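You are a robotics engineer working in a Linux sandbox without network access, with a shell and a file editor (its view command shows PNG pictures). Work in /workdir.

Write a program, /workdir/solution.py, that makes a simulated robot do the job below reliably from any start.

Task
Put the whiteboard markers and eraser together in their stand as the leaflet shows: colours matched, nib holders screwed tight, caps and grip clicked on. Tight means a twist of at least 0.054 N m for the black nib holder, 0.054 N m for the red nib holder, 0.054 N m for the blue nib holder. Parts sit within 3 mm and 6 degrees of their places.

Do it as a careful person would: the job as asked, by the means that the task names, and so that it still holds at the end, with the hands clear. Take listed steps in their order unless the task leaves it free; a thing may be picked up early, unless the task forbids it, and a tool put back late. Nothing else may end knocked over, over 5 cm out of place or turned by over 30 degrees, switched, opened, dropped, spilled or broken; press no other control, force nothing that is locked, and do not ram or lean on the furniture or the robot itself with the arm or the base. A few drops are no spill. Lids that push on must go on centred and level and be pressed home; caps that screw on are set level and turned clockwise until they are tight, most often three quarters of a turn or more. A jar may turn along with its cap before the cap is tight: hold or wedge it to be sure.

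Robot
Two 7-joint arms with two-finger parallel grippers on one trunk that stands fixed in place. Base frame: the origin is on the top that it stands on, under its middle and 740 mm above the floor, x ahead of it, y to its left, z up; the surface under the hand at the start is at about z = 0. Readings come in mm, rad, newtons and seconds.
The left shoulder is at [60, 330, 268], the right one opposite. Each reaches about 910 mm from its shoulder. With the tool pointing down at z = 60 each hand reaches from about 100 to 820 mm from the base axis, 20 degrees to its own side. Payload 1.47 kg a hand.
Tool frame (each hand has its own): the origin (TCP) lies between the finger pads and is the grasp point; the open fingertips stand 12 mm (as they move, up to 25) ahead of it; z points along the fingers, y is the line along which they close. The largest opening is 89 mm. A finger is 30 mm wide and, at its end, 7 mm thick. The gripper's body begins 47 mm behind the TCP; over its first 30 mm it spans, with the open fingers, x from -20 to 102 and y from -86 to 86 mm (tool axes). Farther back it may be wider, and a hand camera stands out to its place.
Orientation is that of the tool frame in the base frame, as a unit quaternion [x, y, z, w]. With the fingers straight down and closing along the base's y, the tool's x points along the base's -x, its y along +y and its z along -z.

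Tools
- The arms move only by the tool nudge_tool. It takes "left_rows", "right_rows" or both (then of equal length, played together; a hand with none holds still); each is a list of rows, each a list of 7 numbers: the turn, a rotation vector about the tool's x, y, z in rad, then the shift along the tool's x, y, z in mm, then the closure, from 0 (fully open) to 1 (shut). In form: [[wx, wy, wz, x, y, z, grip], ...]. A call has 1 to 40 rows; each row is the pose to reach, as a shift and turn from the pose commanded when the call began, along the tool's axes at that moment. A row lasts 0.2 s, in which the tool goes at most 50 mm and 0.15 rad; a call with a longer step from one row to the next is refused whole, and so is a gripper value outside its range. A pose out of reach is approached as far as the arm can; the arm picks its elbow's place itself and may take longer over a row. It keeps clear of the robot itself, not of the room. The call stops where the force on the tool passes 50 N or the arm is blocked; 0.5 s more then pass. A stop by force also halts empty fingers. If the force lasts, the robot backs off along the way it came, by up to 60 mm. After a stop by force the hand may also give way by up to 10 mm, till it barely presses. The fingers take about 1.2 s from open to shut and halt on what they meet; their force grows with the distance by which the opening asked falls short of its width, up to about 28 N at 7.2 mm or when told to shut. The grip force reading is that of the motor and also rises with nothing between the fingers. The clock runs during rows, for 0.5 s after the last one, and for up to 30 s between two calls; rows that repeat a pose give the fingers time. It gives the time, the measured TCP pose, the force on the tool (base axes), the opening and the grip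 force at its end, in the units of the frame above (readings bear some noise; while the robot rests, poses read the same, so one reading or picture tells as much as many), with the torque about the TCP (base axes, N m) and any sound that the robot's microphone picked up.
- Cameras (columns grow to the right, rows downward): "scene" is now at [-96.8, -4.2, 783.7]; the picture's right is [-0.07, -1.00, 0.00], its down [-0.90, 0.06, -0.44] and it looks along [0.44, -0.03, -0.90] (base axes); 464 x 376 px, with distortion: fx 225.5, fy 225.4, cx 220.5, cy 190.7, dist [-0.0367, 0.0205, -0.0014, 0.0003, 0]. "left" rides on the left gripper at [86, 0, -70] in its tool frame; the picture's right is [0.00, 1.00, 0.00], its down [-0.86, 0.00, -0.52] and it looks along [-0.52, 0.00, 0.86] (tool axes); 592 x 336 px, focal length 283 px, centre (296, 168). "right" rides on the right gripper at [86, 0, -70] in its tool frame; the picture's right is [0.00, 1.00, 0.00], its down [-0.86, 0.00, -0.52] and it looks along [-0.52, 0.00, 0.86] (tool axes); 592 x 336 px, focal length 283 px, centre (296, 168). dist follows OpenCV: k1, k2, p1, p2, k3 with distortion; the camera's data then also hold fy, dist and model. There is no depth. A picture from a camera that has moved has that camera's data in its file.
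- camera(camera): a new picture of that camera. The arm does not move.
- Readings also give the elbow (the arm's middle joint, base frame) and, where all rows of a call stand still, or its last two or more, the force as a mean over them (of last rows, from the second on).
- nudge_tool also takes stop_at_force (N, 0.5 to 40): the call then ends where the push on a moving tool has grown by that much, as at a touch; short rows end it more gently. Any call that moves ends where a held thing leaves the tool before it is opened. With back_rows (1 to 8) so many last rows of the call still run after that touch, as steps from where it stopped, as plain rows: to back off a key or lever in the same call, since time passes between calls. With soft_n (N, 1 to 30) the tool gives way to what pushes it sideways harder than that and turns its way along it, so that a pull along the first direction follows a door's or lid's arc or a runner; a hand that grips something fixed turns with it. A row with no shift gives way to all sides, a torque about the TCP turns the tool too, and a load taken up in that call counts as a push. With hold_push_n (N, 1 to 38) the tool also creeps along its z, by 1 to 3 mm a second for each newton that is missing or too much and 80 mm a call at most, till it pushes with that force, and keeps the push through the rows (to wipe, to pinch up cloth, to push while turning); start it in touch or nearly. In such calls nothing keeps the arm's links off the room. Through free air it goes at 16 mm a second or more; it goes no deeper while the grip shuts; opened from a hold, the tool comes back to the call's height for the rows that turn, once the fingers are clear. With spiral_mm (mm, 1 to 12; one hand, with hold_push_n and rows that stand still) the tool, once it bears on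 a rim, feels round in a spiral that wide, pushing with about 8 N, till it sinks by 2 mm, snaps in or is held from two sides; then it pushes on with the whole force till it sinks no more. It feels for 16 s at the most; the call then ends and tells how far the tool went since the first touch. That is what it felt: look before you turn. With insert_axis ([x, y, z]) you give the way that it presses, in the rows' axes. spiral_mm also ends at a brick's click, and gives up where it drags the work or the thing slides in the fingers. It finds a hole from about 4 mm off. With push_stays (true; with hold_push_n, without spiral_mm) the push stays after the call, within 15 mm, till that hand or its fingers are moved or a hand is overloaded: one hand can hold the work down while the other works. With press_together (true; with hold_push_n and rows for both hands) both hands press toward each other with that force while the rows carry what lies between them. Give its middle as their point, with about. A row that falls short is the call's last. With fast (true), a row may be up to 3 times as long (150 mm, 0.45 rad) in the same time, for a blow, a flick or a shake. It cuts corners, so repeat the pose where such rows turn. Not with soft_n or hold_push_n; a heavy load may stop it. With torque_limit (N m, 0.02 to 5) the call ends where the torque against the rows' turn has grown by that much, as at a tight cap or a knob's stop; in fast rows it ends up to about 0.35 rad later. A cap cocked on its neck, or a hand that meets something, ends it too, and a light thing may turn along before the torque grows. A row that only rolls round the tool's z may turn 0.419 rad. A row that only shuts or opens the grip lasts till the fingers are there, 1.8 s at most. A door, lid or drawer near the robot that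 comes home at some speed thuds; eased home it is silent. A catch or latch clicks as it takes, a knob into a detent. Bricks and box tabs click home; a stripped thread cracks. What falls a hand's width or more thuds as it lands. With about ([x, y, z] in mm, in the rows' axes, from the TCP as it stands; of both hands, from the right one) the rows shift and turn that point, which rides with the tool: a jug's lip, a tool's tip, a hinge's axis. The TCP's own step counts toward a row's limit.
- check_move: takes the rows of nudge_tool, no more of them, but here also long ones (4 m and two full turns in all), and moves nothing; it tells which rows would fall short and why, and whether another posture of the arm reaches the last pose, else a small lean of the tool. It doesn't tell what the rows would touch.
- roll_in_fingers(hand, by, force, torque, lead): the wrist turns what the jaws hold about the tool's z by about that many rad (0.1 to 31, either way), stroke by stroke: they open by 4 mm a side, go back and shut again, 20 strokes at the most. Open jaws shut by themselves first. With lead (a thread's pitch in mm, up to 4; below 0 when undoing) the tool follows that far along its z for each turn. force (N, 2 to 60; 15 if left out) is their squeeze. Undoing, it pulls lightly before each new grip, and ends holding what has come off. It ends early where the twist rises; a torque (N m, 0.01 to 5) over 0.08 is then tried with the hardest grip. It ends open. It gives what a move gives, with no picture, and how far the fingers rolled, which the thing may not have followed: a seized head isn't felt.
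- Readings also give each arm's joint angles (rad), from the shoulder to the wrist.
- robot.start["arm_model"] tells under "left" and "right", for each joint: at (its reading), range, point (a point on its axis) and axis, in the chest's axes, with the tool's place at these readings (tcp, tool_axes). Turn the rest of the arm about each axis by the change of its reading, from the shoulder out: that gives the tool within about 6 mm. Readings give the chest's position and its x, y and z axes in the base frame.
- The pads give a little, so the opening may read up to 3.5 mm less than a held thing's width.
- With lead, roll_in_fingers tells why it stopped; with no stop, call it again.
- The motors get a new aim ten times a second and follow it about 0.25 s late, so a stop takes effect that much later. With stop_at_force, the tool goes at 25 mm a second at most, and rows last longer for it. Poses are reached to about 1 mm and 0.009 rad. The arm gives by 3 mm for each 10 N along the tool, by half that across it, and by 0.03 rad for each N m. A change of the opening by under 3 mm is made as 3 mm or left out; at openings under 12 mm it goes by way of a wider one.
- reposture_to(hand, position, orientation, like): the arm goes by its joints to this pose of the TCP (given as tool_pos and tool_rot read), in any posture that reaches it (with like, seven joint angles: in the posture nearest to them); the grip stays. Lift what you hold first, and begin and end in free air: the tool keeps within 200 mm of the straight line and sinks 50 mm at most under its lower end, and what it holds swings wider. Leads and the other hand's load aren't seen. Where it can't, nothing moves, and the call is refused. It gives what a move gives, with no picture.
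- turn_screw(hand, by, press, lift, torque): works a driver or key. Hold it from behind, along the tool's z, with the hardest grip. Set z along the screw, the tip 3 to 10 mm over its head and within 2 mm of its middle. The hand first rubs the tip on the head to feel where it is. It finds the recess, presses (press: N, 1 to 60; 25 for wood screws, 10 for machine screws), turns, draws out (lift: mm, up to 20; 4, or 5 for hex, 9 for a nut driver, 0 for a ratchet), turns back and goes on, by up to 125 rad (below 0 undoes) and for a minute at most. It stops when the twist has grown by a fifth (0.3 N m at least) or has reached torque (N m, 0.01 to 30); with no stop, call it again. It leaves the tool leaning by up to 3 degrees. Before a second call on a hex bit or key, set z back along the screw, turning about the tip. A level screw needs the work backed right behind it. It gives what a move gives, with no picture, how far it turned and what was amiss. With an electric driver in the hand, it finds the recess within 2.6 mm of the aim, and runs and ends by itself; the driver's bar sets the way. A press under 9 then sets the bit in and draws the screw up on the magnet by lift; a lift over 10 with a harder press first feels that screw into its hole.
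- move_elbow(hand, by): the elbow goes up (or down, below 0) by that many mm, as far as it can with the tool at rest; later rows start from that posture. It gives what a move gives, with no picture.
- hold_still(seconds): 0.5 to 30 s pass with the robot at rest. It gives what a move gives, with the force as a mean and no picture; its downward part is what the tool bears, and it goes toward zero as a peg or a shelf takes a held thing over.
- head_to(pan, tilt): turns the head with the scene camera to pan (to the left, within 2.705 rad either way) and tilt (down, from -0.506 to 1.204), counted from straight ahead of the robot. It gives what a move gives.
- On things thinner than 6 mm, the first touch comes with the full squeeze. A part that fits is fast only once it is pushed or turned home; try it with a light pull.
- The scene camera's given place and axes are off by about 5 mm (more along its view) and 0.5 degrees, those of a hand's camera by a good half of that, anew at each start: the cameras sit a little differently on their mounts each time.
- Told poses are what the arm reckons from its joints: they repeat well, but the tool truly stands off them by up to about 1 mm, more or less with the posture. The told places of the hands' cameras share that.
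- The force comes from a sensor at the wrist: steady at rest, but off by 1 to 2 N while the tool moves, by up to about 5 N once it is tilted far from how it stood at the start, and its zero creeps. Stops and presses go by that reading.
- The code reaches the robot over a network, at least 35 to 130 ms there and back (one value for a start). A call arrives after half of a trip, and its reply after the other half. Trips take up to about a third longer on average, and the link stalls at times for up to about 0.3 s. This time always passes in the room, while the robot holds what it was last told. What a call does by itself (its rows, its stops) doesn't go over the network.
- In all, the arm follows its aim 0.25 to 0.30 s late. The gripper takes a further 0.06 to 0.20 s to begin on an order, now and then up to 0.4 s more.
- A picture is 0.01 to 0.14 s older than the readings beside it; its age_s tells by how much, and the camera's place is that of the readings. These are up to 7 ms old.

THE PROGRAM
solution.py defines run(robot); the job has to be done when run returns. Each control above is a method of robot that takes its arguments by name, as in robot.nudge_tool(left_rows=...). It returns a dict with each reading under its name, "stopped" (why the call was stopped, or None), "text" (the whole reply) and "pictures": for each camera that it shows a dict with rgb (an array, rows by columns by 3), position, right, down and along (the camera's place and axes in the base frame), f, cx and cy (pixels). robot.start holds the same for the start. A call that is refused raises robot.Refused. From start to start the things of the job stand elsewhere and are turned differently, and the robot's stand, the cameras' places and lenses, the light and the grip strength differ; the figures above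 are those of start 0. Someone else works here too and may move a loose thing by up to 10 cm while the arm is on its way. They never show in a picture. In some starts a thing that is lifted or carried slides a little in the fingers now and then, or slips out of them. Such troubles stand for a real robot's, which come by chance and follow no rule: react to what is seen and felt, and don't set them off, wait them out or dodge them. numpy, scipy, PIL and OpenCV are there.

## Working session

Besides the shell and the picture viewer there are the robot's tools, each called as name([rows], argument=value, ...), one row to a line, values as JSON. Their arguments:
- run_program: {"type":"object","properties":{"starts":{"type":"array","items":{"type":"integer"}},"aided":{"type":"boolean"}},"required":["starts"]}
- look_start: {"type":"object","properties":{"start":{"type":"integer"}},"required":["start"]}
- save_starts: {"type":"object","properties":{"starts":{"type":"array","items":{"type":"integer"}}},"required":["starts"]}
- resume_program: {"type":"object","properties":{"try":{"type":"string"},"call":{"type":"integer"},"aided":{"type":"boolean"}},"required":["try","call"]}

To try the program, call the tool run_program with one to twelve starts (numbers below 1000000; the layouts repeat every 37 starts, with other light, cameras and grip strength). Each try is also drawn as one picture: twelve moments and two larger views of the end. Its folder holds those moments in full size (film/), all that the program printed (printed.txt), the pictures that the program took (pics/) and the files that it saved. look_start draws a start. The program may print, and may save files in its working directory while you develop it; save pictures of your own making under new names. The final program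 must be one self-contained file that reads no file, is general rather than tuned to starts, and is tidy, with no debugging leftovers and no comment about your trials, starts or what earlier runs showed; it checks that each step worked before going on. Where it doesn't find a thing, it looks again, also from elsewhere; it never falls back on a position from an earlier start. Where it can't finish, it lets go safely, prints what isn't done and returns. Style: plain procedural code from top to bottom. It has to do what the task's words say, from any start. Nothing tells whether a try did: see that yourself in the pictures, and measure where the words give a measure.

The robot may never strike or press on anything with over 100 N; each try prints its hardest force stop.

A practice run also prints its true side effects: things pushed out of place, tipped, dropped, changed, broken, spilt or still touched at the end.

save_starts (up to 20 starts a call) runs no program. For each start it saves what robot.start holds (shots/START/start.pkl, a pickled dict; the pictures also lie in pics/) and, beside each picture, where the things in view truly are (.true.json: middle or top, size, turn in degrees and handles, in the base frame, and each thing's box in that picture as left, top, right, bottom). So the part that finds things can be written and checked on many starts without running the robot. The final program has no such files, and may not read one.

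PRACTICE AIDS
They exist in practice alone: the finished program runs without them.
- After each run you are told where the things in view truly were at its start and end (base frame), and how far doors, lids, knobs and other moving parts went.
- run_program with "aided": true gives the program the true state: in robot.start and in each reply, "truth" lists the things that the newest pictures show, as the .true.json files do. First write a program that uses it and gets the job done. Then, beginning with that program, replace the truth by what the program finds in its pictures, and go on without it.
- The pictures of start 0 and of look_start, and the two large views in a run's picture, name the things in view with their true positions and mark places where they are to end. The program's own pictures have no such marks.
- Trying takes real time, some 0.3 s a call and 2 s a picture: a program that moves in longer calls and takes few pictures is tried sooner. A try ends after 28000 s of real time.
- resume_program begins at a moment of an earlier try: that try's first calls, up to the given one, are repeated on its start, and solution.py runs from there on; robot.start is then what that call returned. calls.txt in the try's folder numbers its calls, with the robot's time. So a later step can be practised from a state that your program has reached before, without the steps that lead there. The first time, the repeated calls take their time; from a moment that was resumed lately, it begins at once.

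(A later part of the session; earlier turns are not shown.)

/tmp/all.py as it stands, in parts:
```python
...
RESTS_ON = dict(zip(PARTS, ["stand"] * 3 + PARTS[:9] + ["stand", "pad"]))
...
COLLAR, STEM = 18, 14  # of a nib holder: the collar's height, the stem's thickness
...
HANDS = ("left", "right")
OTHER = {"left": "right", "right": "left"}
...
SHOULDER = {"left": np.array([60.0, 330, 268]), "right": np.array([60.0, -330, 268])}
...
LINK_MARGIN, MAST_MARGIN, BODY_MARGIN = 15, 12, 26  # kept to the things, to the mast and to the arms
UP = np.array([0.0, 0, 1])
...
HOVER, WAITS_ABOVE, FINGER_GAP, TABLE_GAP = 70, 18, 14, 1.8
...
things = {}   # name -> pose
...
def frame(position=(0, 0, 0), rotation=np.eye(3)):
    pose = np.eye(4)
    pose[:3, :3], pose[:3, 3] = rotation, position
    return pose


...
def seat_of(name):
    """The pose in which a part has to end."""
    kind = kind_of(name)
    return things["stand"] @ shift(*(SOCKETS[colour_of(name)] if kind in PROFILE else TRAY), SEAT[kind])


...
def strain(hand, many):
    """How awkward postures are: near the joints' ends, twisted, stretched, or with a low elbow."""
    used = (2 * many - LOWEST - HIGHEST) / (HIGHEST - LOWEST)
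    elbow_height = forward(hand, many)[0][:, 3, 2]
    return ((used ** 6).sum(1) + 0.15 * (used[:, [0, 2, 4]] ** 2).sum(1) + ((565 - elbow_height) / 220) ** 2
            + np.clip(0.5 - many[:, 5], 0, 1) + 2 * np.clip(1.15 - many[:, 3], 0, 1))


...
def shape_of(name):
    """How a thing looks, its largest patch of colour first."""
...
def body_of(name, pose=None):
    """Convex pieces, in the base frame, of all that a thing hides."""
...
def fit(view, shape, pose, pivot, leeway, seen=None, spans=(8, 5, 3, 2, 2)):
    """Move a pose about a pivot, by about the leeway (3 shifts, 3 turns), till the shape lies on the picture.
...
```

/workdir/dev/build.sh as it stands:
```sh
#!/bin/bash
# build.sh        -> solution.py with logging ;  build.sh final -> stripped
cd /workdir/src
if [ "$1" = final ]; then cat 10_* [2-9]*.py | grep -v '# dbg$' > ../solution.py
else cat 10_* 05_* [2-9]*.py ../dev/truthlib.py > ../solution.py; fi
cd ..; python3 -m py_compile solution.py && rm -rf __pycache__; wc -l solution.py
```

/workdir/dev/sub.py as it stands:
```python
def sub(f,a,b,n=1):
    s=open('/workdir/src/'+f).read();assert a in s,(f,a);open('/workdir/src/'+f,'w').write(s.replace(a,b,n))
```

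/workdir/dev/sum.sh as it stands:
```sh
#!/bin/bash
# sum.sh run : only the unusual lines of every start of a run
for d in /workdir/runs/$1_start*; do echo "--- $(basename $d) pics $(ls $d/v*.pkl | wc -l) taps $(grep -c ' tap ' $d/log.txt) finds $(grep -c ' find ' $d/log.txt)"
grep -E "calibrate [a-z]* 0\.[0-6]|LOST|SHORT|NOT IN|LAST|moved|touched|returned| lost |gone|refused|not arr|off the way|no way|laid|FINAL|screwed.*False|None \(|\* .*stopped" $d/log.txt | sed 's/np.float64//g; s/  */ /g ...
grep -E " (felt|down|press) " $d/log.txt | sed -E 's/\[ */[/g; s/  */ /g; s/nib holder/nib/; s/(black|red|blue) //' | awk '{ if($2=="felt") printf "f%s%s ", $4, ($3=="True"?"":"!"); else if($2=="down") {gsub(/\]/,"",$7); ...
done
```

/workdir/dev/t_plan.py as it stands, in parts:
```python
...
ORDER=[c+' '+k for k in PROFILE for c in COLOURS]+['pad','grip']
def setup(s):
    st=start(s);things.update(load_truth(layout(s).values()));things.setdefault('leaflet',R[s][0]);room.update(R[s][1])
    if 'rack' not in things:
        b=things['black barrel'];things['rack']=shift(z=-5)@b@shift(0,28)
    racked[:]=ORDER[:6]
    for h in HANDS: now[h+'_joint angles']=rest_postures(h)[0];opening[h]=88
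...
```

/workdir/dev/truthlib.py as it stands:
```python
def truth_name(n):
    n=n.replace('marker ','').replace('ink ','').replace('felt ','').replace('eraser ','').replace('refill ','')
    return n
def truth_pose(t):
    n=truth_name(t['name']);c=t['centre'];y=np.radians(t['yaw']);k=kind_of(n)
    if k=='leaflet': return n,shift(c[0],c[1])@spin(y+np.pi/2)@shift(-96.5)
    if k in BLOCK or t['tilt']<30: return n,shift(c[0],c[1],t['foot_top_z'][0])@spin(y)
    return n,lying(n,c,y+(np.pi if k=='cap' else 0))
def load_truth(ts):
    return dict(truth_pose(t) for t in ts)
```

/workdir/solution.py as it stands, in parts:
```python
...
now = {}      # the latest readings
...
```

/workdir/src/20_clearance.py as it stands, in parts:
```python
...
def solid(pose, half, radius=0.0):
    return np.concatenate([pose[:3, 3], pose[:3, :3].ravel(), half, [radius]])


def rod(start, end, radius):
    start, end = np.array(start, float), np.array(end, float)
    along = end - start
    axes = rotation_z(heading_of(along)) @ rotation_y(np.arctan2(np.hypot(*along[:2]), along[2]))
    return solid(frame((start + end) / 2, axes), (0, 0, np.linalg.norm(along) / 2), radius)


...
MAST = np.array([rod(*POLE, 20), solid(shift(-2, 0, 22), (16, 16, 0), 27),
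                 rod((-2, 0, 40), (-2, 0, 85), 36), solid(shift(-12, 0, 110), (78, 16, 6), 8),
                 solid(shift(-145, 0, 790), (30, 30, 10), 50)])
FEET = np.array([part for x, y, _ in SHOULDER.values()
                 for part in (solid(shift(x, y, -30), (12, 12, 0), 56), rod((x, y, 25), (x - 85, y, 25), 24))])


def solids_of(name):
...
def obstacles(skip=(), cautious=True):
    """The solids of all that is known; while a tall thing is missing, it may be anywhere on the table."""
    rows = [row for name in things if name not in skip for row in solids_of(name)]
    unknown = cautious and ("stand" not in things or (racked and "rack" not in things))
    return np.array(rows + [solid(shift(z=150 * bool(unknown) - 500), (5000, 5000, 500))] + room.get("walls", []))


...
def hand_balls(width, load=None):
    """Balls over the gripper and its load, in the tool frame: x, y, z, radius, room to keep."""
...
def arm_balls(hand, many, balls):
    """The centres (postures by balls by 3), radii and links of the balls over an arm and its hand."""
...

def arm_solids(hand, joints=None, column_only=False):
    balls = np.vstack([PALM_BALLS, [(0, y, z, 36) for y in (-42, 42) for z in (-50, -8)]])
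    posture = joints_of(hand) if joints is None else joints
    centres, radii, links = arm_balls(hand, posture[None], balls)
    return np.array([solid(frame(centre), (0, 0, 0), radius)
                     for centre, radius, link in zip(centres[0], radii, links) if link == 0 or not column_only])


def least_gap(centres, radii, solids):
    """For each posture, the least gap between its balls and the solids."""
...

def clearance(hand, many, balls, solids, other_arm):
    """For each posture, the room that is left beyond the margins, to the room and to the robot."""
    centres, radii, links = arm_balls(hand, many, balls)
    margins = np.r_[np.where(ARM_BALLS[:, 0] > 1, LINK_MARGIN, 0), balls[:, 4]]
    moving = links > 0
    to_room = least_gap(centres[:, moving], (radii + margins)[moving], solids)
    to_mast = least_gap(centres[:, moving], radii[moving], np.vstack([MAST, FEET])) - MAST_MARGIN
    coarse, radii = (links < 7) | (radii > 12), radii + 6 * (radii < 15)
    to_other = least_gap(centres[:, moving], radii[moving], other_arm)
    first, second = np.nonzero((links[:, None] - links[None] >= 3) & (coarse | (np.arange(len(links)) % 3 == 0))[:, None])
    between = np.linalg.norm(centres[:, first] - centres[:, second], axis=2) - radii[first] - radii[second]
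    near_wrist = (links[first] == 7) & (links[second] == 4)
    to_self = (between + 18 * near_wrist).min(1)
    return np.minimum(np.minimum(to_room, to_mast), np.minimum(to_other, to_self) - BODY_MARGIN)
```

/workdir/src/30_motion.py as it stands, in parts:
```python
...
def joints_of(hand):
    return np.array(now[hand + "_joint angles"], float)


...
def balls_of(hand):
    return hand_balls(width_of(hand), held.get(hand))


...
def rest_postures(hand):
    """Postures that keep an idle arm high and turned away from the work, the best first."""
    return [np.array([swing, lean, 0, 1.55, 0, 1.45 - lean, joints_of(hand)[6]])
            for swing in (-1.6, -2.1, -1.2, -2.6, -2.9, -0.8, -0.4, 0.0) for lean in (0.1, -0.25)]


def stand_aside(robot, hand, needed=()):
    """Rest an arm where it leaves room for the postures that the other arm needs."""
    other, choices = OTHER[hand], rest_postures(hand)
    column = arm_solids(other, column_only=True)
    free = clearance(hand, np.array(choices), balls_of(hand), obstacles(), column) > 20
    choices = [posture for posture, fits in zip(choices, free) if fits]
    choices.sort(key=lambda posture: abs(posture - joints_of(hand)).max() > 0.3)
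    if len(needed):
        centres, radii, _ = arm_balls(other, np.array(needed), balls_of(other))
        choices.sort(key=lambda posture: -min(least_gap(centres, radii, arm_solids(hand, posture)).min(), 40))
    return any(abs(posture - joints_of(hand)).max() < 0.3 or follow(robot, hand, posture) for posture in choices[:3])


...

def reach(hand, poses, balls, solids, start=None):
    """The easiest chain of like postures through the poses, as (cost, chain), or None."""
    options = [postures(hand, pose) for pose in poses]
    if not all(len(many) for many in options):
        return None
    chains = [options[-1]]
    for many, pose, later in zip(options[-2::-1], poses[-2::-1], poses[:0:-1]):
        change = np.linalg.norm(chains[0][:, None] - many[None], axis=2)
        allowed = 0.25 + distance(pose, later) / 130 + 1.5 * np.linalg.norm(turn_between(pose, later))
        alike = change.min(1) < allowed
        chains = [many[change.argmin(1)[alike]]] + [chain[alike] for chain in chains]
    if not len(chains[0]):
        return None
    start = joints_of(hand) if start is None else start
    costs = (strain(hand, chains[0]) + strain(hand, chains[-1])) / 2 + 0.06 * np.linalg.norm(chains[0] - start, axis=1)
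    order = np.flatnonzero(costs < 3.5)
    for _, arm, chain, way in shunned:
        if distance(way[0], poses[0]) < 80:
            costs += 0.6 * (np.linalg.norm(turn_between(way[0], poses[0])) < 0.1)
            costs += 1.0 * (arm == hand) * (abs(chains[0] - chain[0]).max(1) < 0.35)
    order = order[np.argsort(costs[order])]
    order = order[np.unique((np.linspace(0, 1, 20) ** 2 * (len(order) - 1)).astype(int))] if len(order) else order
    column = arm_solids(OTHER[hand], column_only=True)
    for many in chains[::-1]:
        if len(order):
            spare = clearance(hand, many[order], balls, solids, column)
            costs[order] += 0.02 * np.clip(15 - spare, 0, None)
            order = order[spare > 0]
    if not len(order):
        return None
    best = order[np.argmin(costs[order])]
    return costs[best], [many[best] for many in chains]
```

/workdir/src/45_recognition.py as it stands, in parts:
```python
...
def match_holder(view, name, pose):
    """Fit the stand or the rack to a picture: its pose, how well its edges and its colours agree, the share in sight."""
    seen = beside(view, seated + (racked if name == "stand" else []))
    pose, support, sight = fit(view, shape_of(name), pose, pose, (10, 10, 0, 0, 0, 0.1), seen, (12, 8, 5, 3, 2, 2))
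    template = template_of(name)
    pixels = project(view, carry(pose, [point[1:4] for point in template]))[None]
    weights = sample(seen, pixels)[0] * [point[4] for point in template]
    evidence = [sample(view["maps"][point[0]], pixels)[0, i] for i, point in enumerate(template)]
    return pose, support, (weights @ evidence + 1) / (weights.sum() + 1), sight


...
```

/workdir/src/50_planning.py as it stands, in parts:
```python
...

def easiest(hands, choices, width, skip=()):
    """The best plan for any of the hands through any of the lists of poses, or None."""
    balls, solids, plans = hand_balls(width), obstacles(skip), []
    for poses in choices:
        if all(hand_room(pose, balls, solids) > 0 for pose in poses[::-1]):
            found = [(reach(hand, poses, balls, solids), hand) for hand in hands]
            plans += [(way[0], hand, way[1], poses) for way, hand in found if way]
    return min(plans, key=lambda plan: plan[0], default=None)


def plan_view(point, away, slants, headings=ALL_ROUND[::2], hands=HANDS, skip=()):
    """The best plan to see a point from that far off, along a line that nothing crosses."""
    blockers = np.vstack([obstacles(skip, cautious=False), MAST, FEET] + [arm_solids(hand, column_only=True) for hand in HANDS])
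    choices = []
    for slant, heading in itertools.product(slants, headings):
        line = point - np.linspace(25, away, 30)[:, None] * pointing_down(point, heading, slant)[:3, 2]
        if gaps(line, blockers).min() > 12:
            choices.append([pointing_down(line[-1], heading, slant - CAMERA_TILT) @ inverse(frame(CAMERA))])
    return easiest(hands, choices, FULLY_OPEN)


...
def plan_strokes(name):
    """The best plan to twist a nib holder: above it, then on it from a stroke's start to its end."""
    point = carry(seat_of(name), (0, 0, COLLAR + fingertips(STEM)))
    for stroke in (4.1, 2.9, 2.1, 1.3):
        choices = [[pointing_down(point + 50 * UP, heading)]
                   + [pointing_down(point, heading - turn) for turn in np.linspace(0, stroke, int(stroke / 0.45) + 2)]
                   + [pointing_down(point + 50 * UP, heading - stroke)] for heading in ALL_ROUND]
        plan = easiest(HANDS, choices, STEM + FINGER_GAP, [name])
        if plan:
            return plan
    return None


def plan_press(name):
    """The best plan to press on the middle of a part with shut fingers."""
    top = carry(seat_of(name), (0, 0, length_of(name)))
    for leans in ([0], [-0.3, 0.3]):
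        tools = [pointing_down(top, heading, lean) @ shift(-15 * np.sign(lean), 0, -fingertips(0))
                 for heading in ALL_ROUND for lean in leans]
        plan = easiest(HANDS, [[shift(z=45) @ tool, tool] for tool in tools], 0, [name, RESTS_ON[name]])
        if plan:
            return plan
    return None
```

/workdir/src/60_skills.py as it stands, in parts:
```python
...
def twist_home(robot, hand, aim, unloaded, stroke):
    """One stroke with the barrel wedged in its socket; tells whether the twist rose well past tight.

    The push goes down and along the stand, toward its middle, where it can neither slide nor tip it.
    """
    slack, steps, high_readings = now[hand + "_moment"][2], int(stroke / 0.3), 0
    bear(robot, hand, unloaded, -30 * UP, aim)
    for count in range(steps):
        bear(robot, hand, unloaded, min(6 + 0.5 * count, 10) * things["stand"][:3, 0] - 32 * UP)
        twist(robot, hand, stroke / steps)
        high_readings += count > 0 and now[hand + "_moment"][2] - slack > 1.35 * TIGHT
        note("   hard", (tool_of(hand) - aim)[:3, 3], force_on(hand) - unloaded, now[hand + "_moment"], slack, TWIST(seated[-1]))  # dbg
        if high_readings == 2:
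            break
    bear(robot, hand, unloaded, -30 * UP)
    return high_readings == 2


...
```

```bash
cd /workdir; grep -n "column_only\|column" src/*.py | cut -c1-170; python3 - <<'E'
exec(open('/workdir/dev/sub.py').read())
sub('45_recognition.py','''    pose, support, sight = fit(view, shape_of(name), pose, pose, (10, 10, 0, 0, 0, 0.1), seen, (12, 8, 5, 3, 2, 2))
''','''    shapes = [shape_of(name)]
    if name == "stand":  # its sides may be lit as brightly as its top
        shapes.append([("plain", body_of(name, np.eye(4)))] + shapes[0][1:])
    fits = [fit(view, shape, pose, pose, (10, 10, 0, 0, 0, 0.1), seen, (12, 8, 5, 3, 2, 2)) for shape in shapes]
    pose, support, sight = max(fits, key=lambda found: found[1])
''')
sub('20_clearance.py','''def arm_solids(hand, joints=None, column_only=False):''','''def arm_solids(hand, joints=None):''')
sub('20_clearance.py','''    centres, radii, links = arm_balls(hand, posture[None], balls)
    return np.array([solid(frame(centre), (0, 0, 0), radius)
                     for centre, radius, link in zip(centres[0], radii, links) if link == 0 or not column_only])
''','''    centres, radii, _ = arm_balls(hand, posture[None], balls)
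    return np.array([solid(frame(centre), (0, 0, 0), radius) for centre, radius in zip(centres[0], radii)])
''')
sub('20_clearance.py','''rod((x, y, 25), (x - 85, y, 25), 24))])
''','''rod((x, y, 25), (x - 85, y, 25), 24))])
COLUMN = {hand: rod(shoulder - 225 * UP, shoulder, 52)[None] for hand, shoulder in SHOULDER.items()}
''')
sub('20_clearance.py','def clearance(hand, many, balls, solids, other_arm):','def clearance(hand, many, balls, solids, other_arm, margin=BODY_MARGIN):')
sub('20_clearance.py','np.minimum(to_other, to_self) - BODY_MARGIN)','np.minimum(to_other, to_self) - margin)')
sub('30_motion.py','''    column = arm_solids(other, column_only=True)
    free = clearance(hand, np.array(choices), balls_of(hand), obstacles(), column) > 20''','''    free = clearance(hand, np.array(choices), balls_of(hand), obstacles(), COLUMN[other]) > 20''')
sub('30_motion.py','''    column = arm_solids(OTHER[hand], column_only=True)
''','')
sub('30_motion.py','spare = clearance(hand, many[order], balls, solids, column)','spare = clearance(hand, many[order], balls, solids, COLUMN[OTHER[hand]], margin)')
sub('30_motion.py','def reach(hand, poses, balls, solids, start=None):','def reach(hand, poses, balls, solids, margin):')
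sub('30_motion.py','''    start = joints_of(hand) if start is None else start
    costs = (strain(hand, chains[0]) + strain(hand, chains[-1])) / 2 + 0.06 * np.linalg.norm(chains[0] - start, axis=1)
''','''    costs = (strain(hand, chains[0]) + strain(hand, chains[-1])) / 2
    costs += 0.06 * np.linalg.norm(chains[0] - joints_of(hand), axis=1)
''')
sub('50_planning.py','def easiest(hands, choices, width, skip=()):','def easiest(hands, choices, width, skip=(), margin=BODY_MARGIN):')
sub('50_planning.py','reach(hand, poses, balls, solids), hand)','reach(hand, poses, balls, solids, margin), hand)')
sub('50_planning.py','''[obstacles(skip, cautious=False), MAST, FEET] + [arm_solids(hand, column_only=True) for hand in HANDS])''','''[obstacles(skip, cautious=False), MAST, FEET, *COLUMN.values()])''')
sub('50_planning.py','''    for stroke in (4.1, 2.9, 2.1, 1.3):
''','''    for margin, stroke in itertools.product((BODY_MARGIN, BODY_MARGIN - 7, BODY_MARGIN - 14), (4.1, 2.9, 2.1, 1.3)):
''')
sub('50_planning.py','plan = easiest(HANDS, choices, STEM + FINGER_GAP, [name])','plan = easiest(HANDS, choices, STEM + FINGER_GAP, [name], margin)')
sub('50_planning.py','''    for leans in ([0], [-0.3, 0.3]):
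''','''    for margin, leans in itertools.product((BODY_MARGIN, BODY_MARGIN - 14), ([0], [-0.3, 0.3])):
''')
sub('50_planning.py','0, [name, RESTS_ON[name]])','0, [name, RESTS_ON[name]], margin)')
E
grep -n "column_only" dev/*.py | cut -c1-80; python3 - <<'E'
exec(open('/workdir/dev/t_plan.py').read().split("if __name__")[0])
exec('def parts'+open('/workdir/dev/t_ref.py').read().split('def parts')[1].split("for run in")[0])
for s in (1,3):
    setup(s)
    for n in ORDER[:9]: things[n]=seat_of(n)
    for n in ORDER[6:9]:
        t=time.time(); p=plan_strokes(n); hand=p[1]; o=OTHER[hand]
        c,r,_=arm_balls(hand,np.array(p[2]),hand_balls(28))
        G=[least_gap(c,r,arm_solids(o,q)).min() for q in rest_postures(o)]; fr=clearance(o,np.array(rest_postures(o)),hand_balls(88),obstacles(),COLUMN[hand])>20
        print(s,n,hand,len(p[3]),'%.1f %.0fs'%(p[0],time.time()-t),np.round(G),fr*1)
E
```

```text
src/20_clearance.py:96:def arm_solids(hand, joints=None, column_only=False):
src/20_clearance.py:101:                     for centre, radius, link in zip(centres[0], radii, links) if link == 0 or not column_only])
src/30_motion.py:173:    column = arm_solids(other, column_only=True)
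src/30_motion.py:174:    free = clearance(hand, np.array(choices), balls_of(hand), obstacles(), column) > 20
src/30_motion.py:213:    column = arm_solids(OTHER[hand], column_only=True)
src/30_motion.py:216:            spare = clearance(hand, many[order], balls, solids, column)
src/40_vision.py:106:    axes = Rotation.from_matrix(np.column_stack([picture[key] for key in ("right", "down", "along")])).as_matrix()
src/40_vision.py:233:        slopes = np.column_stack([((project(view, points + 1e-3 * motion) - pixels) * normals).sum(1) * 1e3
src/50_planning.py:17:    blockers = np.vstack([obstacles(skip, cautious=False), MAST, FEET] + [arm_solids(hand, column_only=True) for hand in HANDS])
1 black nib holder left 6 2.6 8s [-37. -39. -33. -37. -34. -27.  -7. -21.  14.  -4. -30.  -1. -11.  27.  16.  27.] [1 1 1 1 1 1 0 1 0 0 1 1 1 1 1 1]
1 red nib holder left 8 2.1 12s [-34. -39. -10. -29. -37. -37.  22.  -1.  25.  -3. -28. -25. -14.  -2.   5.  24.] [1 1 1 1 1 1 0 1 0 0 1 1 1 1 1 1]
1 blue nib holder left 10 1.7 2s [-23. -23.  -4.  -4. -21. -21.  29.  16.  34.  21. -23. -23.  -9.  -9.  14.  14.] [1 1 1 1 1 1 0 1 0 0 1 1 1 1 1 1]
3 black nib holder right 6 1.2 9s [  8.  -6.  34.   5. -19. -28.  26.  11.  22.  21. -35. -35. -30. -30. -20. -20.] [1 1 1 1 1 1 1 1 1 1 1 1 1 1 1 1]
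3 red nib holder right 13 2.2 2s [-13. -13.  21.  21. -37. -37.  31.  31.  28.  28. -36. -36. -12. -12.  15.  15.] [1 1 1 1 1 1 1 1 1 1 1 1 1 1 1 1]
3 blue nib holder right 13 1.1 3s [43. 43. 50. 50. 30. 30. 50. 50. 50. 50. 24. 24. 33. 33. 50. 50.] [1 1 1 1 1 1 1 1 1 1 1 1 1 1 1 1]
```

```bash
cd /workdir; python3 - <<'E'
exec(open('/workdir/dev/sub.py').read())
sub('30_motion.py','''    return [np.array([swing, lean, 0, 1.55, 0, 1.45 - lean, joints_of(hand)[6]])
            for swing in (-1.6, -2.1, -1.2, -2.6, -2.9, -0.8, -0.4, 0.0) for lean in (0.1, -0.25)]
''','''    return [np.array([swing, lean, 0, bend, 0, 3 - lean - bend, joints_of(hand)[6]])
            for forms in (((0.1, 1.55), (-0.25, 1.55)), ((0.55, 1.1), (-0.7, 1.7)))
            for swing in (-1.6, -2.1, -1.2, -2.6, -2.9, -0.8, -0.4, 0, 0.4, 0.8) for lean, bend in forms]
''')
E
python3 - <<'E'
exec(open('/workdir/dev/t_plan.py').read().split("if __name__")[0])
for s in (1,3):
    setup(s)
    for n in ORDER[:9]: things[n]=seat_of(n)
    for n in ORDER[6:9]:
        t=time.time(); p=plan_strokes(n); hand=p[1]; o=OTHER[hand]
        c,r,_=arm_balls(hand,np.array(p[2]),hand_balls(28))
        G=np.array([least_gap(c,r,arm_solids(o,q)).min() for q in rest_postures(o)]); fr=clearance(o,np.array(rest_postures(o)),hand_balls(88),obstacles(),COLUMN[hand])>20
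        print(s,n,hand,len(p[3]),'%.1f %.0fs'%(p[0],time.time()-t),[(round(G[i]),rest_postures(o)[i][:2].tolist()) for i in np.argsort(-G*fr)[:4]],fr.sum())
E
```

```text
1 black nib holder left 6 2.6 7s [(27, [0.0, -0.25]), (27, [0.0, -0.7]), (27, [-0.4, -0.7]), (27, [-0.4, -0.25])] 34
1 red nib holder left 8 2.1 10s [(24, [0.0, -0.25]), (24, [0.0, -0.7]), (23, [0.4, -0.25]), (23, [0.4, 0.1])] 34
1 blue nib holder left 10 1.7 2s [(38, [0.4, -0.25]), (38, [0.4, 0.1]), (38, [0.4, -0.7]), (35, [0.8, -0.25])] 34
3 black nib holder right 6 1.2 7s [(34, [-2.1, 0.1]), (32, [0.8, -0.25]), (32, [0.8, -0.7]), (30, [0.8, 0.1])] 36
3 red nib holder right 13 2.2 2s [(33, [0.4, -0.25]), (33, [0.4, 0.1]), (33, [0.4, -0.7]), (31, [-2.6, 0.1])] 36
3 blue nib holder right 13 1.1 2s [(50, [-2.1, -0.25]), (50, [-2.1, 0.1]), (50, [-2.6, 0.1]), (50, [-2.6, -0.25])] 36
```

```bash
cd /workdir; python3 - <<'E'
exec(open('/workdir/dev/sub.py').read())
sub('60_skills.py','slack, steps, high_readings = now[hand + "_moment"][2], int(stroke / 0.3), 0','slack, steps, high_readings = now[hand + "_moment"][2], max(int(stroke / 0.3), 6), 0')
E
dev/build.sh; python3 -m pyflakes solution.py 2>/dev/null | head
```

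```text
1966 solution.py
```

run_program(starts=[38,41,43,44,46,47,48,49], aided=true)

```text
start 38: the program ran to its end; ended at 1605 s after 1079 calls; force stops 0; side effects: none; picture: runs/030_start38/film.png
truly, at the start (base frame, mm): marker stand middle [186.0, -234.0, 18.0], turned 97.0 degrees; black marker barrel middle [183.0, -516.0, 48.0], turned 89.0 degrees; black ink cartridge middle [128.0, -459.0, 49.0], turned 89.0 degrees; red marker barrel middle [184.0, -461.0, 48.0], turned 89.0 degrees; red ink cartridge middle [126.0, -569.0, 49.0], turned 89.0 degrees; blue marker barrel middle [182.0, -571.0, 48.0], turned 89.0 degrees; blue ink cartridge middle [127.0, -514.0, 49.0], turned 89.0 degrees; felt pad middle [376.0, -12.0, 9.0], turned -101.0 degrees; black nib holder middle [158.0, -39.0, 9.0], turned -176.0 degrees; black marker cap middle [93.0, 80.0, 11.0], turned -17.0 degrees; red nib holder middle [79.0, -38.0, 9.0], turned 167.0 degrees; red marker cap middle [-35.0, -108.0, 11.0], turned -61.0 degrees; blue nib holder middle [350.0, 114.0, 9.0], turned -47.0 degrees; blue marker cap middle [11.0, -234.0, 11.0], turned 88.0 degrees; eraser grip middle [190.0, 88.0, 10.0], turned -58.0 degrees; refill rack middle [155.0, -515.0, 15.0], turned 89.0 degrees
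truly, at the end (base frame, mm): marker stand middle [186.0, -234.0, 18.0], turned 97.0 degrees; black marker barrel middle [192.0, -354.0, 51.0], turned -84.0 degrees; red marker barrel middle [185.0, -296.0, 51.0], turned -153.0 degrees; blue marker barrel middle [178.0, -238.0, 51.0], turned 30.0 degrees; felt pad middle [176.0, -146.0, 40.0], turned 97.0 degrees; black nib holder middle [192.0, -354.0, 110.0], turned 22.0 degrees; black marker cap middle [192.0, -354.0, 123.0], turned -67.0 degrees; red nib holder middle [185.0, -296.0, 110.0], turned -164.0 degrees; red marker cap middle [-35.0, -108.0, 11.0], turned -61.0 degrees; blue nib holder middle [178.0, -238.0, 110.0], turned -132.0 degrees; blue marker cap middle [178.0, -238.0, 123.0], turned 24.0 degrees; eraser grip middle [176.0, -146.0, 55.0], turned 97.0 degrees
Not done: red cap

start 41: the program ran to its end; ended at 970 s after 638 calls; force stops 0; side effects: none; picture: runs/030_start41/film.png
truly, at the start (base frame, mm): marker stand middle [253.0, 36.0, 18.0], turned -91.0 degrees; black marker barrel middle [322.0, 360.0, 48.0], turned -71.0 degrees; black ink cartridge middle [393.0, 326.0, 49.0], turned -71.0 degrees; red marker barrel middle [340.0, 308.0, 48.0], turned -71.0 degrees; red ink cartridge middle [357.0, 430.0, 49.0], turned -71.0 degrees; blue marker barrel middle [304.0, 412.0, 48.0], turned -71.0 degrees; blue ink cartridge middle [375.0, 378.0, 49.0], turned -71.0 degrees; felt pad middle [400.0, 117.0, 9.0], turned -107.0 degrees; black nib holder middle [324.0, -378.0, 9.0], turned -129.0 degrees; black marker cap middle [216.0, -227.0, 11.0], turned 140.0 degrees; red nib holder middle [118.0, 57.0, 9.0], turned 119.0 degrees; red marker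 cap middle [373.0, -147.0, 11.0], turned -116.0 degrees; blue nib holder middle [444.0, -212.0, 9.0], turned 147.0 degrees; blue marker cap middle [93.0, -114.0, 11.0], turned 102.0 degrees; eraser grip middle [301.0, -227.0, 10.0], turned -79.0 degrees; refill rack middle [348.0, 369.0, 15.0], turned -71.0 degrees
truly, at the end (base frame, mm): marker stand middle [253.0, 36.0, 18.0], turned -91.0 degrees; black marker barrel middle [263.0, 156.0, 51.0], turned 65.0 degrees; red marker barrel middle [262.0, 98.0, 51.0], turned 74.0 degrees; blue marker barrel middle [261.0, 39.0, 51.0], turned 37.0 degrees; felt pad middle [251.0, -52.0, 40.0], turned -91.0 degrees; black marker cap middle [263.0, 156.0, 123.0], turned -31.0 degrees; red marker cap middle [262.0, 98.0, 123.0], turned -33.0 degrees; blue nib holder middle [261.0, 39.0, 110.0], turned 145.0 degrees; blue marker cap middle [261.0, 39.0, 123.0], turned 15.0 degrees; eraser grip middle [251.0, -52.0, 55.0], turned -91.0 degrees
The markers and the eraser are together in their stand.

start 43: the program ran to its end; ended at 1063 s after 686 calls; force stops 0; side effects: none; picture: runs/030_start43/film.png
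truly, at the start (base frame, mm): marker stand middle [248.0, 180.0, 18.0], turned -175.0 degrees; black marker barrel middle [250.0, 345.0, 48.0], turned -57.0 degrees; black ink cartridge middle [326.0, 329.0, 49.0], turned -57.0 degrees; red marker barrel middle [279.0, 298.0, 48.0], turned -57.0 degrees; blue ink cartridge middle [297.0, 375.0, 49.0], turned -57.0 degrees; felt pad middle [131.0, -97.0, 9.0], turned -11.0 degrees; black nib holder middle [114.0, -4.0, 9.0], turned -180.0 degrees; black marker cap middle [249.0, -22.0, 11.0], turned 72.0 degrees; red nib holder middle [252.0, -163.0, 9.0], turned -59.0 degrees; red marker cap middle [185.0, 21.0, 11.0], turned 22.0 degrees; blue nib holder middle [259.0, -310.0, 9.0], turned 162.0 degrees; blue marker cap middle [229.0, -241.0, 11.0], turned -90.0 degrees; eraser grip middle [472.0, -144.0, 10.0], turned -57.0 degrees; leaflet middle [569.0, 166.0, 133.0], turned -97.0 degrees; refill rack middle [273.0, 360.0, 15.0], turned -57.0 degrees
truly, at the end (base frame, mm): marker stand middle [248.0, 180.0, 18.0], turned -175.0 degrees; black marker barrel middle [368.0, 183.0, 51.0], turned 161.0 degrees; red marker barrel middle [311.0, 178.0, 51.0], turned 147.0 degrees; blue marker barrel middle [252.0, 173.0, 51.0], turned 96.0 degrees; felt pad middle [160.0, 172.0, 40.0], turned 5.0 degrees; black nib holder middle [368.0, 183.0, 110.0], turned -94.0 degrees; black marker cap middle [368.0, 183.0, 123.0], turned -112.0 degrees; red nib holder middle [311.0, 178.0, 110.0], turned 15.0 degrees; red marker cap middle [311.0, 178.0, 123.0], turned -106.0 degrees; blue nib holder middle [252.0, 173.0, 110.0], turned 109.0 degrees; blue marker cap middle [252.0, 173.0, 123.0], turned -47.0 degrees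; eraser grip middle [160.0, 172.0, 55.0], turned 5.0 degrees
The markers and the eraser are together in their stand.

start 44: the program ran to its end; ended at 1077 s after 681 calls; force stops 0; side effects: none; picture: runs/030_start44/film.png
truly, at the start (base frame, mm): marker stand middle [318.0, 179.0, 18.0], turned -171.0 degrees; black marker barrel middle [189.0, 358.0, 48.0], turned -64.0 degrees; black ink cartridge middle [264.0, 334.0, 49.0], turned -64.0 degrees; red marker barrel middle [213.0, 309.0, 48.0], turned -64.0 degrees; red ink cartridge middle [215.0, 432.0, 49.0], turned -64.0 degrees; blue marker barrel middle [165.0, 408.0, 48.0], turned -64.0 degrees; blue ink cartridge middle [240.0, 383.0, 49.0], turned -64.0 degrees; felt pad middle [387.0, -40.0, 9.0], turned 163.0 degrees; black nib holder middle [314.0, -262.0, 9.0], turned 146.0 degrees; black marker cap middle [143.0, -71.0, 11.0], turned -151.0 degrees; red nib holder middle [433.0, 70.0, 9.0], turned -2.0 degrees; red marker cap middle [294.0, -153.0, 11.0], turned 138.0 degrees; blue nib holder middle [327.0, 51.0, 9.0], turned 29.0 degrees; blue marker cap middle [152.0, 81.0, 11.0], turned 12.0 degrees; eraser grip middle [390.0, -159.0, 10.0], turned 128.0 degrees; leaflet middle [620.0, 47.0, 133.0], turned -82.0 degrees
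truly, at the end (base frame, mm): marker stand middle [318.0, 179.0, 18.0], turned -172.0 degrees; black marker barrel middle [438.0, 189.0, 51.0], turned 81.0 degrees; red marker barrel middle [380.0, 180.0, 51.0], turned 94.0 degrees; blue marker barrel middle [323.0, 172.0, 51.0], turned 94.0 degrees; felt pad middle [231.0, 166.0, 40.0], turned -171.0 degrees; black nib holder middle [438.0, 189.0, 110.0], turned -96.0 degrees; black marker cap middle [438.0, 189.0, 123.0], turned -116.0 degrees; red nib holder middle [380.0, 180.0, 110.0], turned 9.0 degrees; red marker cap middle [380.0, 180.0, 123.0], turned -65.0 degrees; blue nib holder middle [323.0, 172.0, 110.0], turned 89.0 degrees; blue marker cap middle [323.0, 172.0, 123.0], turned -65.0 degrees; eraser grip middle [231.0, 166.0, 55.0], turned -171.0 degrees
The markers and the eraser are together in their stand.

start 46: the program ran to its end; ended at 1205 s after 757 calls; force stops 0; side effects: none; picture: runs/030_start46/film.png
truly, at the start (base frame, mm): marker stand middle [278.0, 74.0, 18.0], turned -94.0 degrees; black marker barrel middle [229.0, 339.0, 48.0], turned -86.0 degrees; black ink cartridge middle [289.0, 288.0, 49.0], turned -86.0 degrees; red marker barrel middle [233.0, 284.0, 48.0], turned -86.0 degrees; blue ink cartridge middle [285.0, 343.0, 49.0], turned -86.0 degrees; felt pad middle [398.0, 186.0, 9.0], turned 5.0 degrees; black nib holder middle [112.0, -105.0, 9.0], turned 94.0 degrees; black marker cap middle [312.0, -197.0, 11.0], turned 72.0 degrees; red nib holder middle [276.0, -148.0, 9.0], turned -152.0 degrees; red marker cap middle [253.0, -357.0, 11.0], turned 24.0 degrees; blue nib holder middle [396.0, 42.0, 9.0], turned 91.0 degrees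; blue marker cap middle [309.0, -269.0, 11.0], turned -161.0 degrees; eraser grip middle [385.0, -180.0, 10.0], turned -69.0 degrees; leaflet middle [610.0, 149.0, 133.0], turned -102.0 degrees; refill rack middle [257.0, 341.0, 15.0], turned -86.0 degrees
truly, at the end (base frame, mm): marker stand middle [278.0, 74.0, 18.0], turned -94.0 degrees; black marker barrel middle [295.0, 193.0, 51.0], turned 149.0 degrees; red marker barrel middle [291.0, 135.0, 51.0], turned 113.0 degrees; blue marker barrel middle [287.0, 77.0, 51.0], turned 165.0 degrees; felt pad middle [272.0, -13.0, 40.0], turned -94.0 degrees; black marker cap middle [295.0, 193.0, 123.0], turned 53.0 degrees; red marker cap middle [291.0, 135.0, 123.0], turned -127.0 degrees; blue nib holder middle [287.0, 77.0, 110.0], turned 49.0 degrees; blue marker cap middle [287.0, 77.0, 123.0], turned -37.0 degrees; eraser grip middle [272.0, -13.0, 55.0], turned -94.0 degrees
The markers and the eraser are together in their stand.

start 47: the program ran to its end; ended at 1074 s after 686 calls; force stops 0; side effects: none; picture: runs/030_start47/film.png
truly, at the start (base frame, mm): marker stand middle [269.0, -17.0, 18.0], turned -96.0 degrees; black marker barrel middle [284.0, 238.0, 48.0], turned -58.0 degrees; black ink cartridge middle [361.0, 221.0, 49.0], turned -58.0 degrees; red marker barrel middle [314.0, 191.0, 48.0], turned -58.0 degrees; red ink cartridge middle [303.0, 314.0, 49.0], turned -58.0 degrees; blue marker barrel middle [255.0, 284.0, 48.0], turned -58.0 degrees; blue ink cartridge middle [332.0, 268.0, 49.0], turned -58.0 degrees; felt pad middle [396.0, 84.0, 9.0], turned 38.0 degrees; black nib holder middle [205.0, -241.0, 9.0], turned -40.0 degrees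; black marker cap middle [343.0, -228.0, 11.0], turned -88.0 degrees; red nib holder middle [273.0, -305.0, 9.0], turned -89.0 degrees; red marker cap middle [124.0, -161.0, 11.0], turned -165.0 degrees; blue nib holder middle [164.0, -60.0, 9.0], turned 137.0 degrees; blue marker cap middle [456.0, -169.0, 11.0], turned 157.0 degrees; eraser grip middle [395.0, -405.0, 10.0], turned -46.0 degrees; leaflet middle [594.0, 91.0, 133.0], turned -90.0 degrees
truly, at the end (base frame, mm): marker stand middle [269.0, -17.0, 18.0], turned -96.0 degrees; black marker barrel middle [288.0, 101.0, 51.0], turned 147.0 degrees; red marker barrel middle [283.0, 44.0, 51.0], turned 124.0 degrees; blue marker barrel middle [277.0, -14.0, 51.0], turned 93.0 degrees; felt pad middle [260.0, -104.0, 40.0], turned -96.0 degrees; black marker cap middle [288.0, 101.0, 123.0], turned -43.0 degrees; red marker cap middle [283.0, 44.0, 123.0], turned -168.0 degrees; blue nib holder middle [277.0, -14.0, 110.0], turned 142.0 degrees; blue marker cap middle [277.0, -14.0, 123.0], turned 157.0 degrees; eraser grip middle [260.0, -104.0, 55.0], turned -96.0 degrees
The markers and the eraser are together in their stand.

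start 48: the program ran to its end; ended at 2100 s after 1268 calls; force stops 0; side effects: none; picture: runs/030_start48/film.png
truly, at the start (base frame, mm): marker stand middle [137.0, 77.0, 18.0], turned 81.0 degrees; black marker barrel middle [302.0, 338.0, 48.0], turned -69.0 degrees; black ink cartridge middle [374.0, 306.0, 49.0], turned -69.0 degrees; red marker barrel middle [321.0, 286.0, 48.0], turned -69.0 degrees; red ink cartridge middle [335.0, 409.0, 49.0], turned -69.0 degrees; blue ink cartridge middle [355.0, 357.0, 49.0], turned -69.0 degrees; felt pad middle [370.0, 68.0, 9.0], turned -5.0 degrees; black nib holder middle [284.0, -158.0, 9.0], turned -48.0 degrees; black marker cap middle [302.0, -58.0, 11.0], turned 150.0 degrees; red nib holder middle [402.0, -88.0, 9.0], turned -110.0 degrees; red marker cap middle [401.0, -186.0, 11.0], turned 88.0 degrees; blue nib holder middle [58.0, -148.0, 9.0], turned -49.0 degrees; blue marker cap middle [265.0, 105.0, 11.0], turned -151.0 degrees; eraser grip middle [155.0, -249.0, 10.0], turned 173.0 degrees; refill rack middle [328.0, 347.0, 15.0], turned -69.0 degrees; leaflet middle [608.0, 204.0, 133.0], turned -81.0 degrees
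truly, at the end (base frame, mm): marker stand middle [137.0, 78.0, 18.0], turned 81.0 degrees; black marker barrel middle [109.0, -39.0, 51.0], turned 16.0 degrees; red marker barrel middle [119.0, 18.0, 51.0], turned -105.0 degrees; blue marker barrel middle [128.0, 75.0, 51.0], turned 26.0 degrees; felt pad middle [151.0, 164.0, 40.0], turned 81.0 degrees; black marker cap middle [109.0, -39.0, 123.0], turned 0.0 degrees; red nib holder middle [39.0, 41.0, 9.0], turned 76.0 degrees; red marker cap middle [401.0, -186.0, 11.0], turned 88.0 degrees; blue nib holder middle [128.0, 75.0, 110.0], turned 174.0 degrees; blue marker cap middle [128.0, 75.0, 123.0], turned -10.0 degrees; eraser grip middle [151.0, 164.0, 55.0], turned 81.0 degrees
Not done: red nib holder, red cap

start 49: the program ran to its end; ended at 1027 s after 658 calls; force stops 0; side effects: none; picture: runs/030_start49/film.png
truly, at the start (base frame, mm): marker stand middle [260.0, 248.0, 18.0], turned -89.0 degrees; black marker barrel middle [144.0, 538.0, 48.0], turned -87.0 degrees; black ink cartridge middle [202.0, 486.0, 49.0], turned -87.0 degrees; red marker barrel middle [146.0, 483.0, 48.0], turned -87.0 degrees; red ink cartridge middle [197.0, 596.0, 49.0], turned -87.0 degrees; blue marker barrel middle [141.0, 593.0, 48.0], turned -87.0 degrees; blue ink cartridge middle [200.0, 541.0, 49.0], turned -87.0 degrees; felt pad middle [436.0, -22.0, 9.0], turned 98.0 degrees; black nib holder middle [438.0, 169.0, 9.0], turned 78.0 degrees; black marker cap middle [265.0, 25.0, 11.0], turned 63.0 degrees; red nib holder middle [357.0, 228.0, 9.0], turned -87.0 degrees; red marker cap middle [430.0, 87.0, 11.0], turned -116.0 degrees; blue nib holder middle [171.0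, -86.0, 9.0], turned -90.0 degrees; blue marker cap middle [346.0, 372.0, 11.0], turned 64.0 degrees; eraser grip middle [72.0, 170.0, 10.0], turned -64.0 degrees; refill rack middle [172.0, 540.0, 15.0], turned -87.0 degrees
truly, at the end (base frame, mm): marker stand middle [259.0, 248.0, 18.0], turned -89.0 degrees; black marker barrel middle [265.0, 368.0, 51.0], turned 42.0 degrees; red marker barrel middle [266.0, 310.0, 51.0], turned 84.0 degrees; blue marker barrel middle [267.0, 252.0, 51.0], turned -4.0 degrees; felt pad middle [261.0, 159.0, 40.0], turned -89.0 degrees; black marker cap middle [265.0, 368.0, 123.0], turned 74.0 degrees; red marker cap middle [266.0, 310.0, 123.0], turned -28.0 degrees; blue nib holder middle [267.0, 252.0, 110.0], turned 107.0 degrees; blue marker cap middle [267.0, 252.0, 123.0], turned -93.0 degrees; eraser grip middle [261.0, 159.0, 55.0], turned -89.0 degrees
The markers and the eraser are together in their stand.
```

```bash
cd /workdir; N=16 dev/sum.sh 030 | grep -v "laid\|FINAL\|None (" 
```

```text
--- 030_start38 pics 92 taps 32 finds 25
 0.0 calibrate left 0.44 [0.83 0.25 0.28]
 131.1 gone blue cap [ 10.54 -249.21 10.5 ]
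 337.7 touched black nib holder [ 0.07 -0.31 11.69] [0. 0. 1.7]
 338.4 SHORT black nib holder [-0.43 0.29 12.89]
 363.7 touched black nib holder [-0.81 0.46 12.09] [0.3 0.4 0.5]
 364.4 SHORT black nib holder [-0.41 0.16 13.89]
 373.6 touched black nib holder [ 0.47 0.59 11.39] [0.2 0.1 1.5]
 374.4 SHORT black nib holder [ 0.37 0.29 12.29]
 383.2 touched black nib holder [ 0.75 0.06 12.98] [ 0.3 -0.3 1. ]
 384.0 SHORT black nib holder [ 0.45 -0.34 14.48]
 393.5 touched black nib holder [ 0.79 -0.64 11.69] [ 0.4 -0.2 1.3]
 394.3 SHORT black nib holder [-0.11 -0.94 12.89]
 418.6 touched black nib holder [ 0.21 0.36 11.62] [ 0. -0.1 2.4]
 419.4 SHORT black nib holder [ 0.01 0.16 13.62]
bar26 bar23 bar-1 bar26 bar23 bar-0 bar27 bar-1 car-1 car-0 car0 f1.2 nib0 f3.0 nib-0 f1.4 nib1 nib-0 cap-1 P-0 cap1 P1 f0.2 pad0 f0.1 gri0 P1 
--- 030_start41 pics 53 taps 32 finds 10
 260.1 refused reposture_to it found no way there; nothing moved
 260.1 off the way right None [ 0.31 -0.14 -0.01 2.52 1.73 0.44 -1.02] [ 0.48 -0.71 -0.67 2.95 2.35 
 260.1 refused reposture_to it found no way there; nothing moved
 260.1 off the way right None [ 0.37 -0.33 -0.23 2.66 1.94 0.21 -0.57] [ 0.48 -0.71 -0.67 2.95 2.35 
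bar1 bar24 bar-0 bar-1 car-0 car70 car0 car-1 f0.5 nib1 nib-0 f-0.9 nib-0 f0.6 nib1 cap-1 P1 cap-2 P1 cap-2 P0 f-0.4 pad0 f0.6 gri-0 P0 
--- 030_start43 pics 51 taps 33 finds 5
 53.1 no way left [ 0.36 -0.25 0.03 1.55 0.01 1.7 2.74] [-1.6 0.1 0. 1.55 0. 1.35 2.74]
 53.1 no way left [ 0.36 -0.25 0.03 1.55 0.01 1.7 2.74] [-1.6 -0.25 0. 1.55 0. 1.7 2.74]
 53.1 no way left [ 0.36 -0.25 0.03 1.55 0.01 1.7 2.74] [-2.1 0.1 0. 1.55 0. 1.35 2.74]
bar23 bar-1 bar25 bar1 bar26 bar-1 car0 car0 car-0 f2.7 nib1 nib-0 f2.4 nib-0 f-0.2 nib-1 cap2 P1 cap1 P1 cap-0 P1 f-0.2 pad0 f0.0 gri3 gri-0 P1 
--- 030_start44 pics 51 taps 30 finds 8
bar-0 bar24 bar0 bar24 bar-0 car-0 car0 car-1 f0.4 nib-0 f-1.4 nib1 f-0.6 nib-0 cap-1 P1 cap-4 P1 cap-1 P1 f-0.1 pad4 pad-0 f0.3 gri-0 P1 
--- 030_start46 pics 52 taps 27 finds 9
 139.3 no way left [ 0.36 -0.25 0.03 1.55 0.01 1.7 2.83] [-1.6 0.1 0. 1.55 0. 1.35 2.83]
 139.3 no way left [ 0.36 -0.25 0.03 1.55 0.01 1.7 2.83] [-1.6 -0.25 0. 1.55 0. 1.7 2.83]
 139.3 no way left [ 0.36 -0.25 0.03 1.55 0.01 1.7 2.83] [-2.1 0.1 0. 1.55 0. 1.35 2.83]
 220.0 refused reposture_to it found no way there; nothing moved
 220.0 off the way left None [ 0.24 -0.63 0.25 2.34 0.24 0.74 1.32] [-0.45 -0.87 0.15 2.88 0.13 1.12
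 230.3 refused reposture_to it found no way there; nothing moved
 230.3 off the way left None [ 0.09 -0.78 0.74 2.59 0.71 1.21 1.36] [ 0.17 -0.97 0.54 2.18 0.62 1.77
 239.3 refused reposture_to it found no way there; nothing moved
 239.3 off the way left None [ 0.24 -0.59 0.21 2.26 0.35 1.11 1.44] [ 0.21 -0.53 0.06 2. 0.47 0.98 1
 239.3 refused reposture_to it found no way there; nothing moved
 239.3 off the way left None [ 0.23 -0.59 0.22 2.26 0.35 1.11 1.44] [ 0.21 -0.53 0.06 2. 0.47 0.98 1
 239.3 not arrived left [ 0.25 -0.65 0.38 2.52 0.24 1.25 1.12] [ 0.21 -0.53 0.06 2. 0.47 0.98 1.76]
 244.3 refused reposture_to it found no way there; nothing moved
 244.3 off the way left None [ 0.49 -0.94 0.11 2.46 0.48 2.5 2.23] [ 0.58 -0.68 -0.16 1.82 0.52 2.13
 244.3 no way left [ 0.58 -0.68 -0.16 1.82 0.52 2.13 2.01] [ 0.49 -0.61 0.18 2.52 0.11 1.22 1.5 ]
 244.3 not arrived left [ 0.49 -0.61 0.18 2.52 0.11 1.22 1.5 ] [ 0.58 -0.68 -0.16 1.82 0.52 2.13 2.0
bar0 bar-0 bar26 bar-0 car70 car-0 car1 car0 f2.0 nib-0 f1.3 nib2 nib-0 f1.2 nib-0 cap-0 P1 cap-0 P1 cap1 P1 f0.1 pad-0 f-0.1 gri-0 P1 
--- 030_start47 pics 57 taps 23 finds 16
bar0 bar-0 bar-0 car-1 car-0 car-0 f-2.4 nib1 f-1.4 nib2 nib0 f-0.4 nib-0 cap-1 P1 cap1 P1 cap-4 P1 f0.3 pad1 f-0.2 gri-0 P2 
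--- 030_start48 pics 157 taps 105 finds 120
 627.7 *  (left hand): the held thing left the tool ['heard: thud']
 627.7 LOST red nib holder [145.5 20. 110.6]
 915.0 refused reposture_to it found no way there; nothing moved
 915.0 off the way left None [ 0.83 -1.26 0.73 0.72 -0.3 1.53 -1.44] [ 0.72 -0.8 0.55 0.92 -0.32 1.5
1312.1 no way left [-0.51 0.05 1. 1.9 0.29 1.02 -1.04] [ 1.49 -0.56 0.71 2.34 0.38 1.27 -1.64]
1312.1 not arrived left [ 1.49 -0.56 0.71 2.34 0.38 1.27 -1.64] [-0.51 0.05 1. 1.9 0.29 1.02 -1.04]
1757.4 off the way right None [ 1.44 -0.85 0.98 1.84 -0.44 1.62 -1.91] [ 1.67 -0.61 0.97 1.81 -0.65 
1955.5 touched pad [-0.88 0.53 5.03] [0.2 1.5 0.5]
1956.3 SHORT pad [-0.58 -0.07 6.23]
1964.0 gone pad [370.68 67.47 -0. ]
1964.0 moved pad [370.68 67.47 -0. ] [418.06 113.69 -0. ]
bar27 bar24 bar-0 bar27 bar24 bar27 bar26 bar2 bar27 bar0 car0 car0 car-0 f1.8 nib-0 f-2.6 nib10 nib6 nib2 nib-5 f2.7 nib-0 cap2 P1 cap2 P1 f-1.0 pad-0 f0.1 gri-0 P1 
--- 030_start49 pics 51 taps 47 finds 9
bar24 bar-0 bar0 bar24 bar14 bar4 car-0 car0 car-0 f1.5 nib1 nib0 f1.2 nib1 nib-0 f1.5 nib2 nib0 cap-1 P1 cap-0 P1 cap-0 P1 f0.7 pad4 pad0 f-0.2 gri3 gri-0 P1 
```

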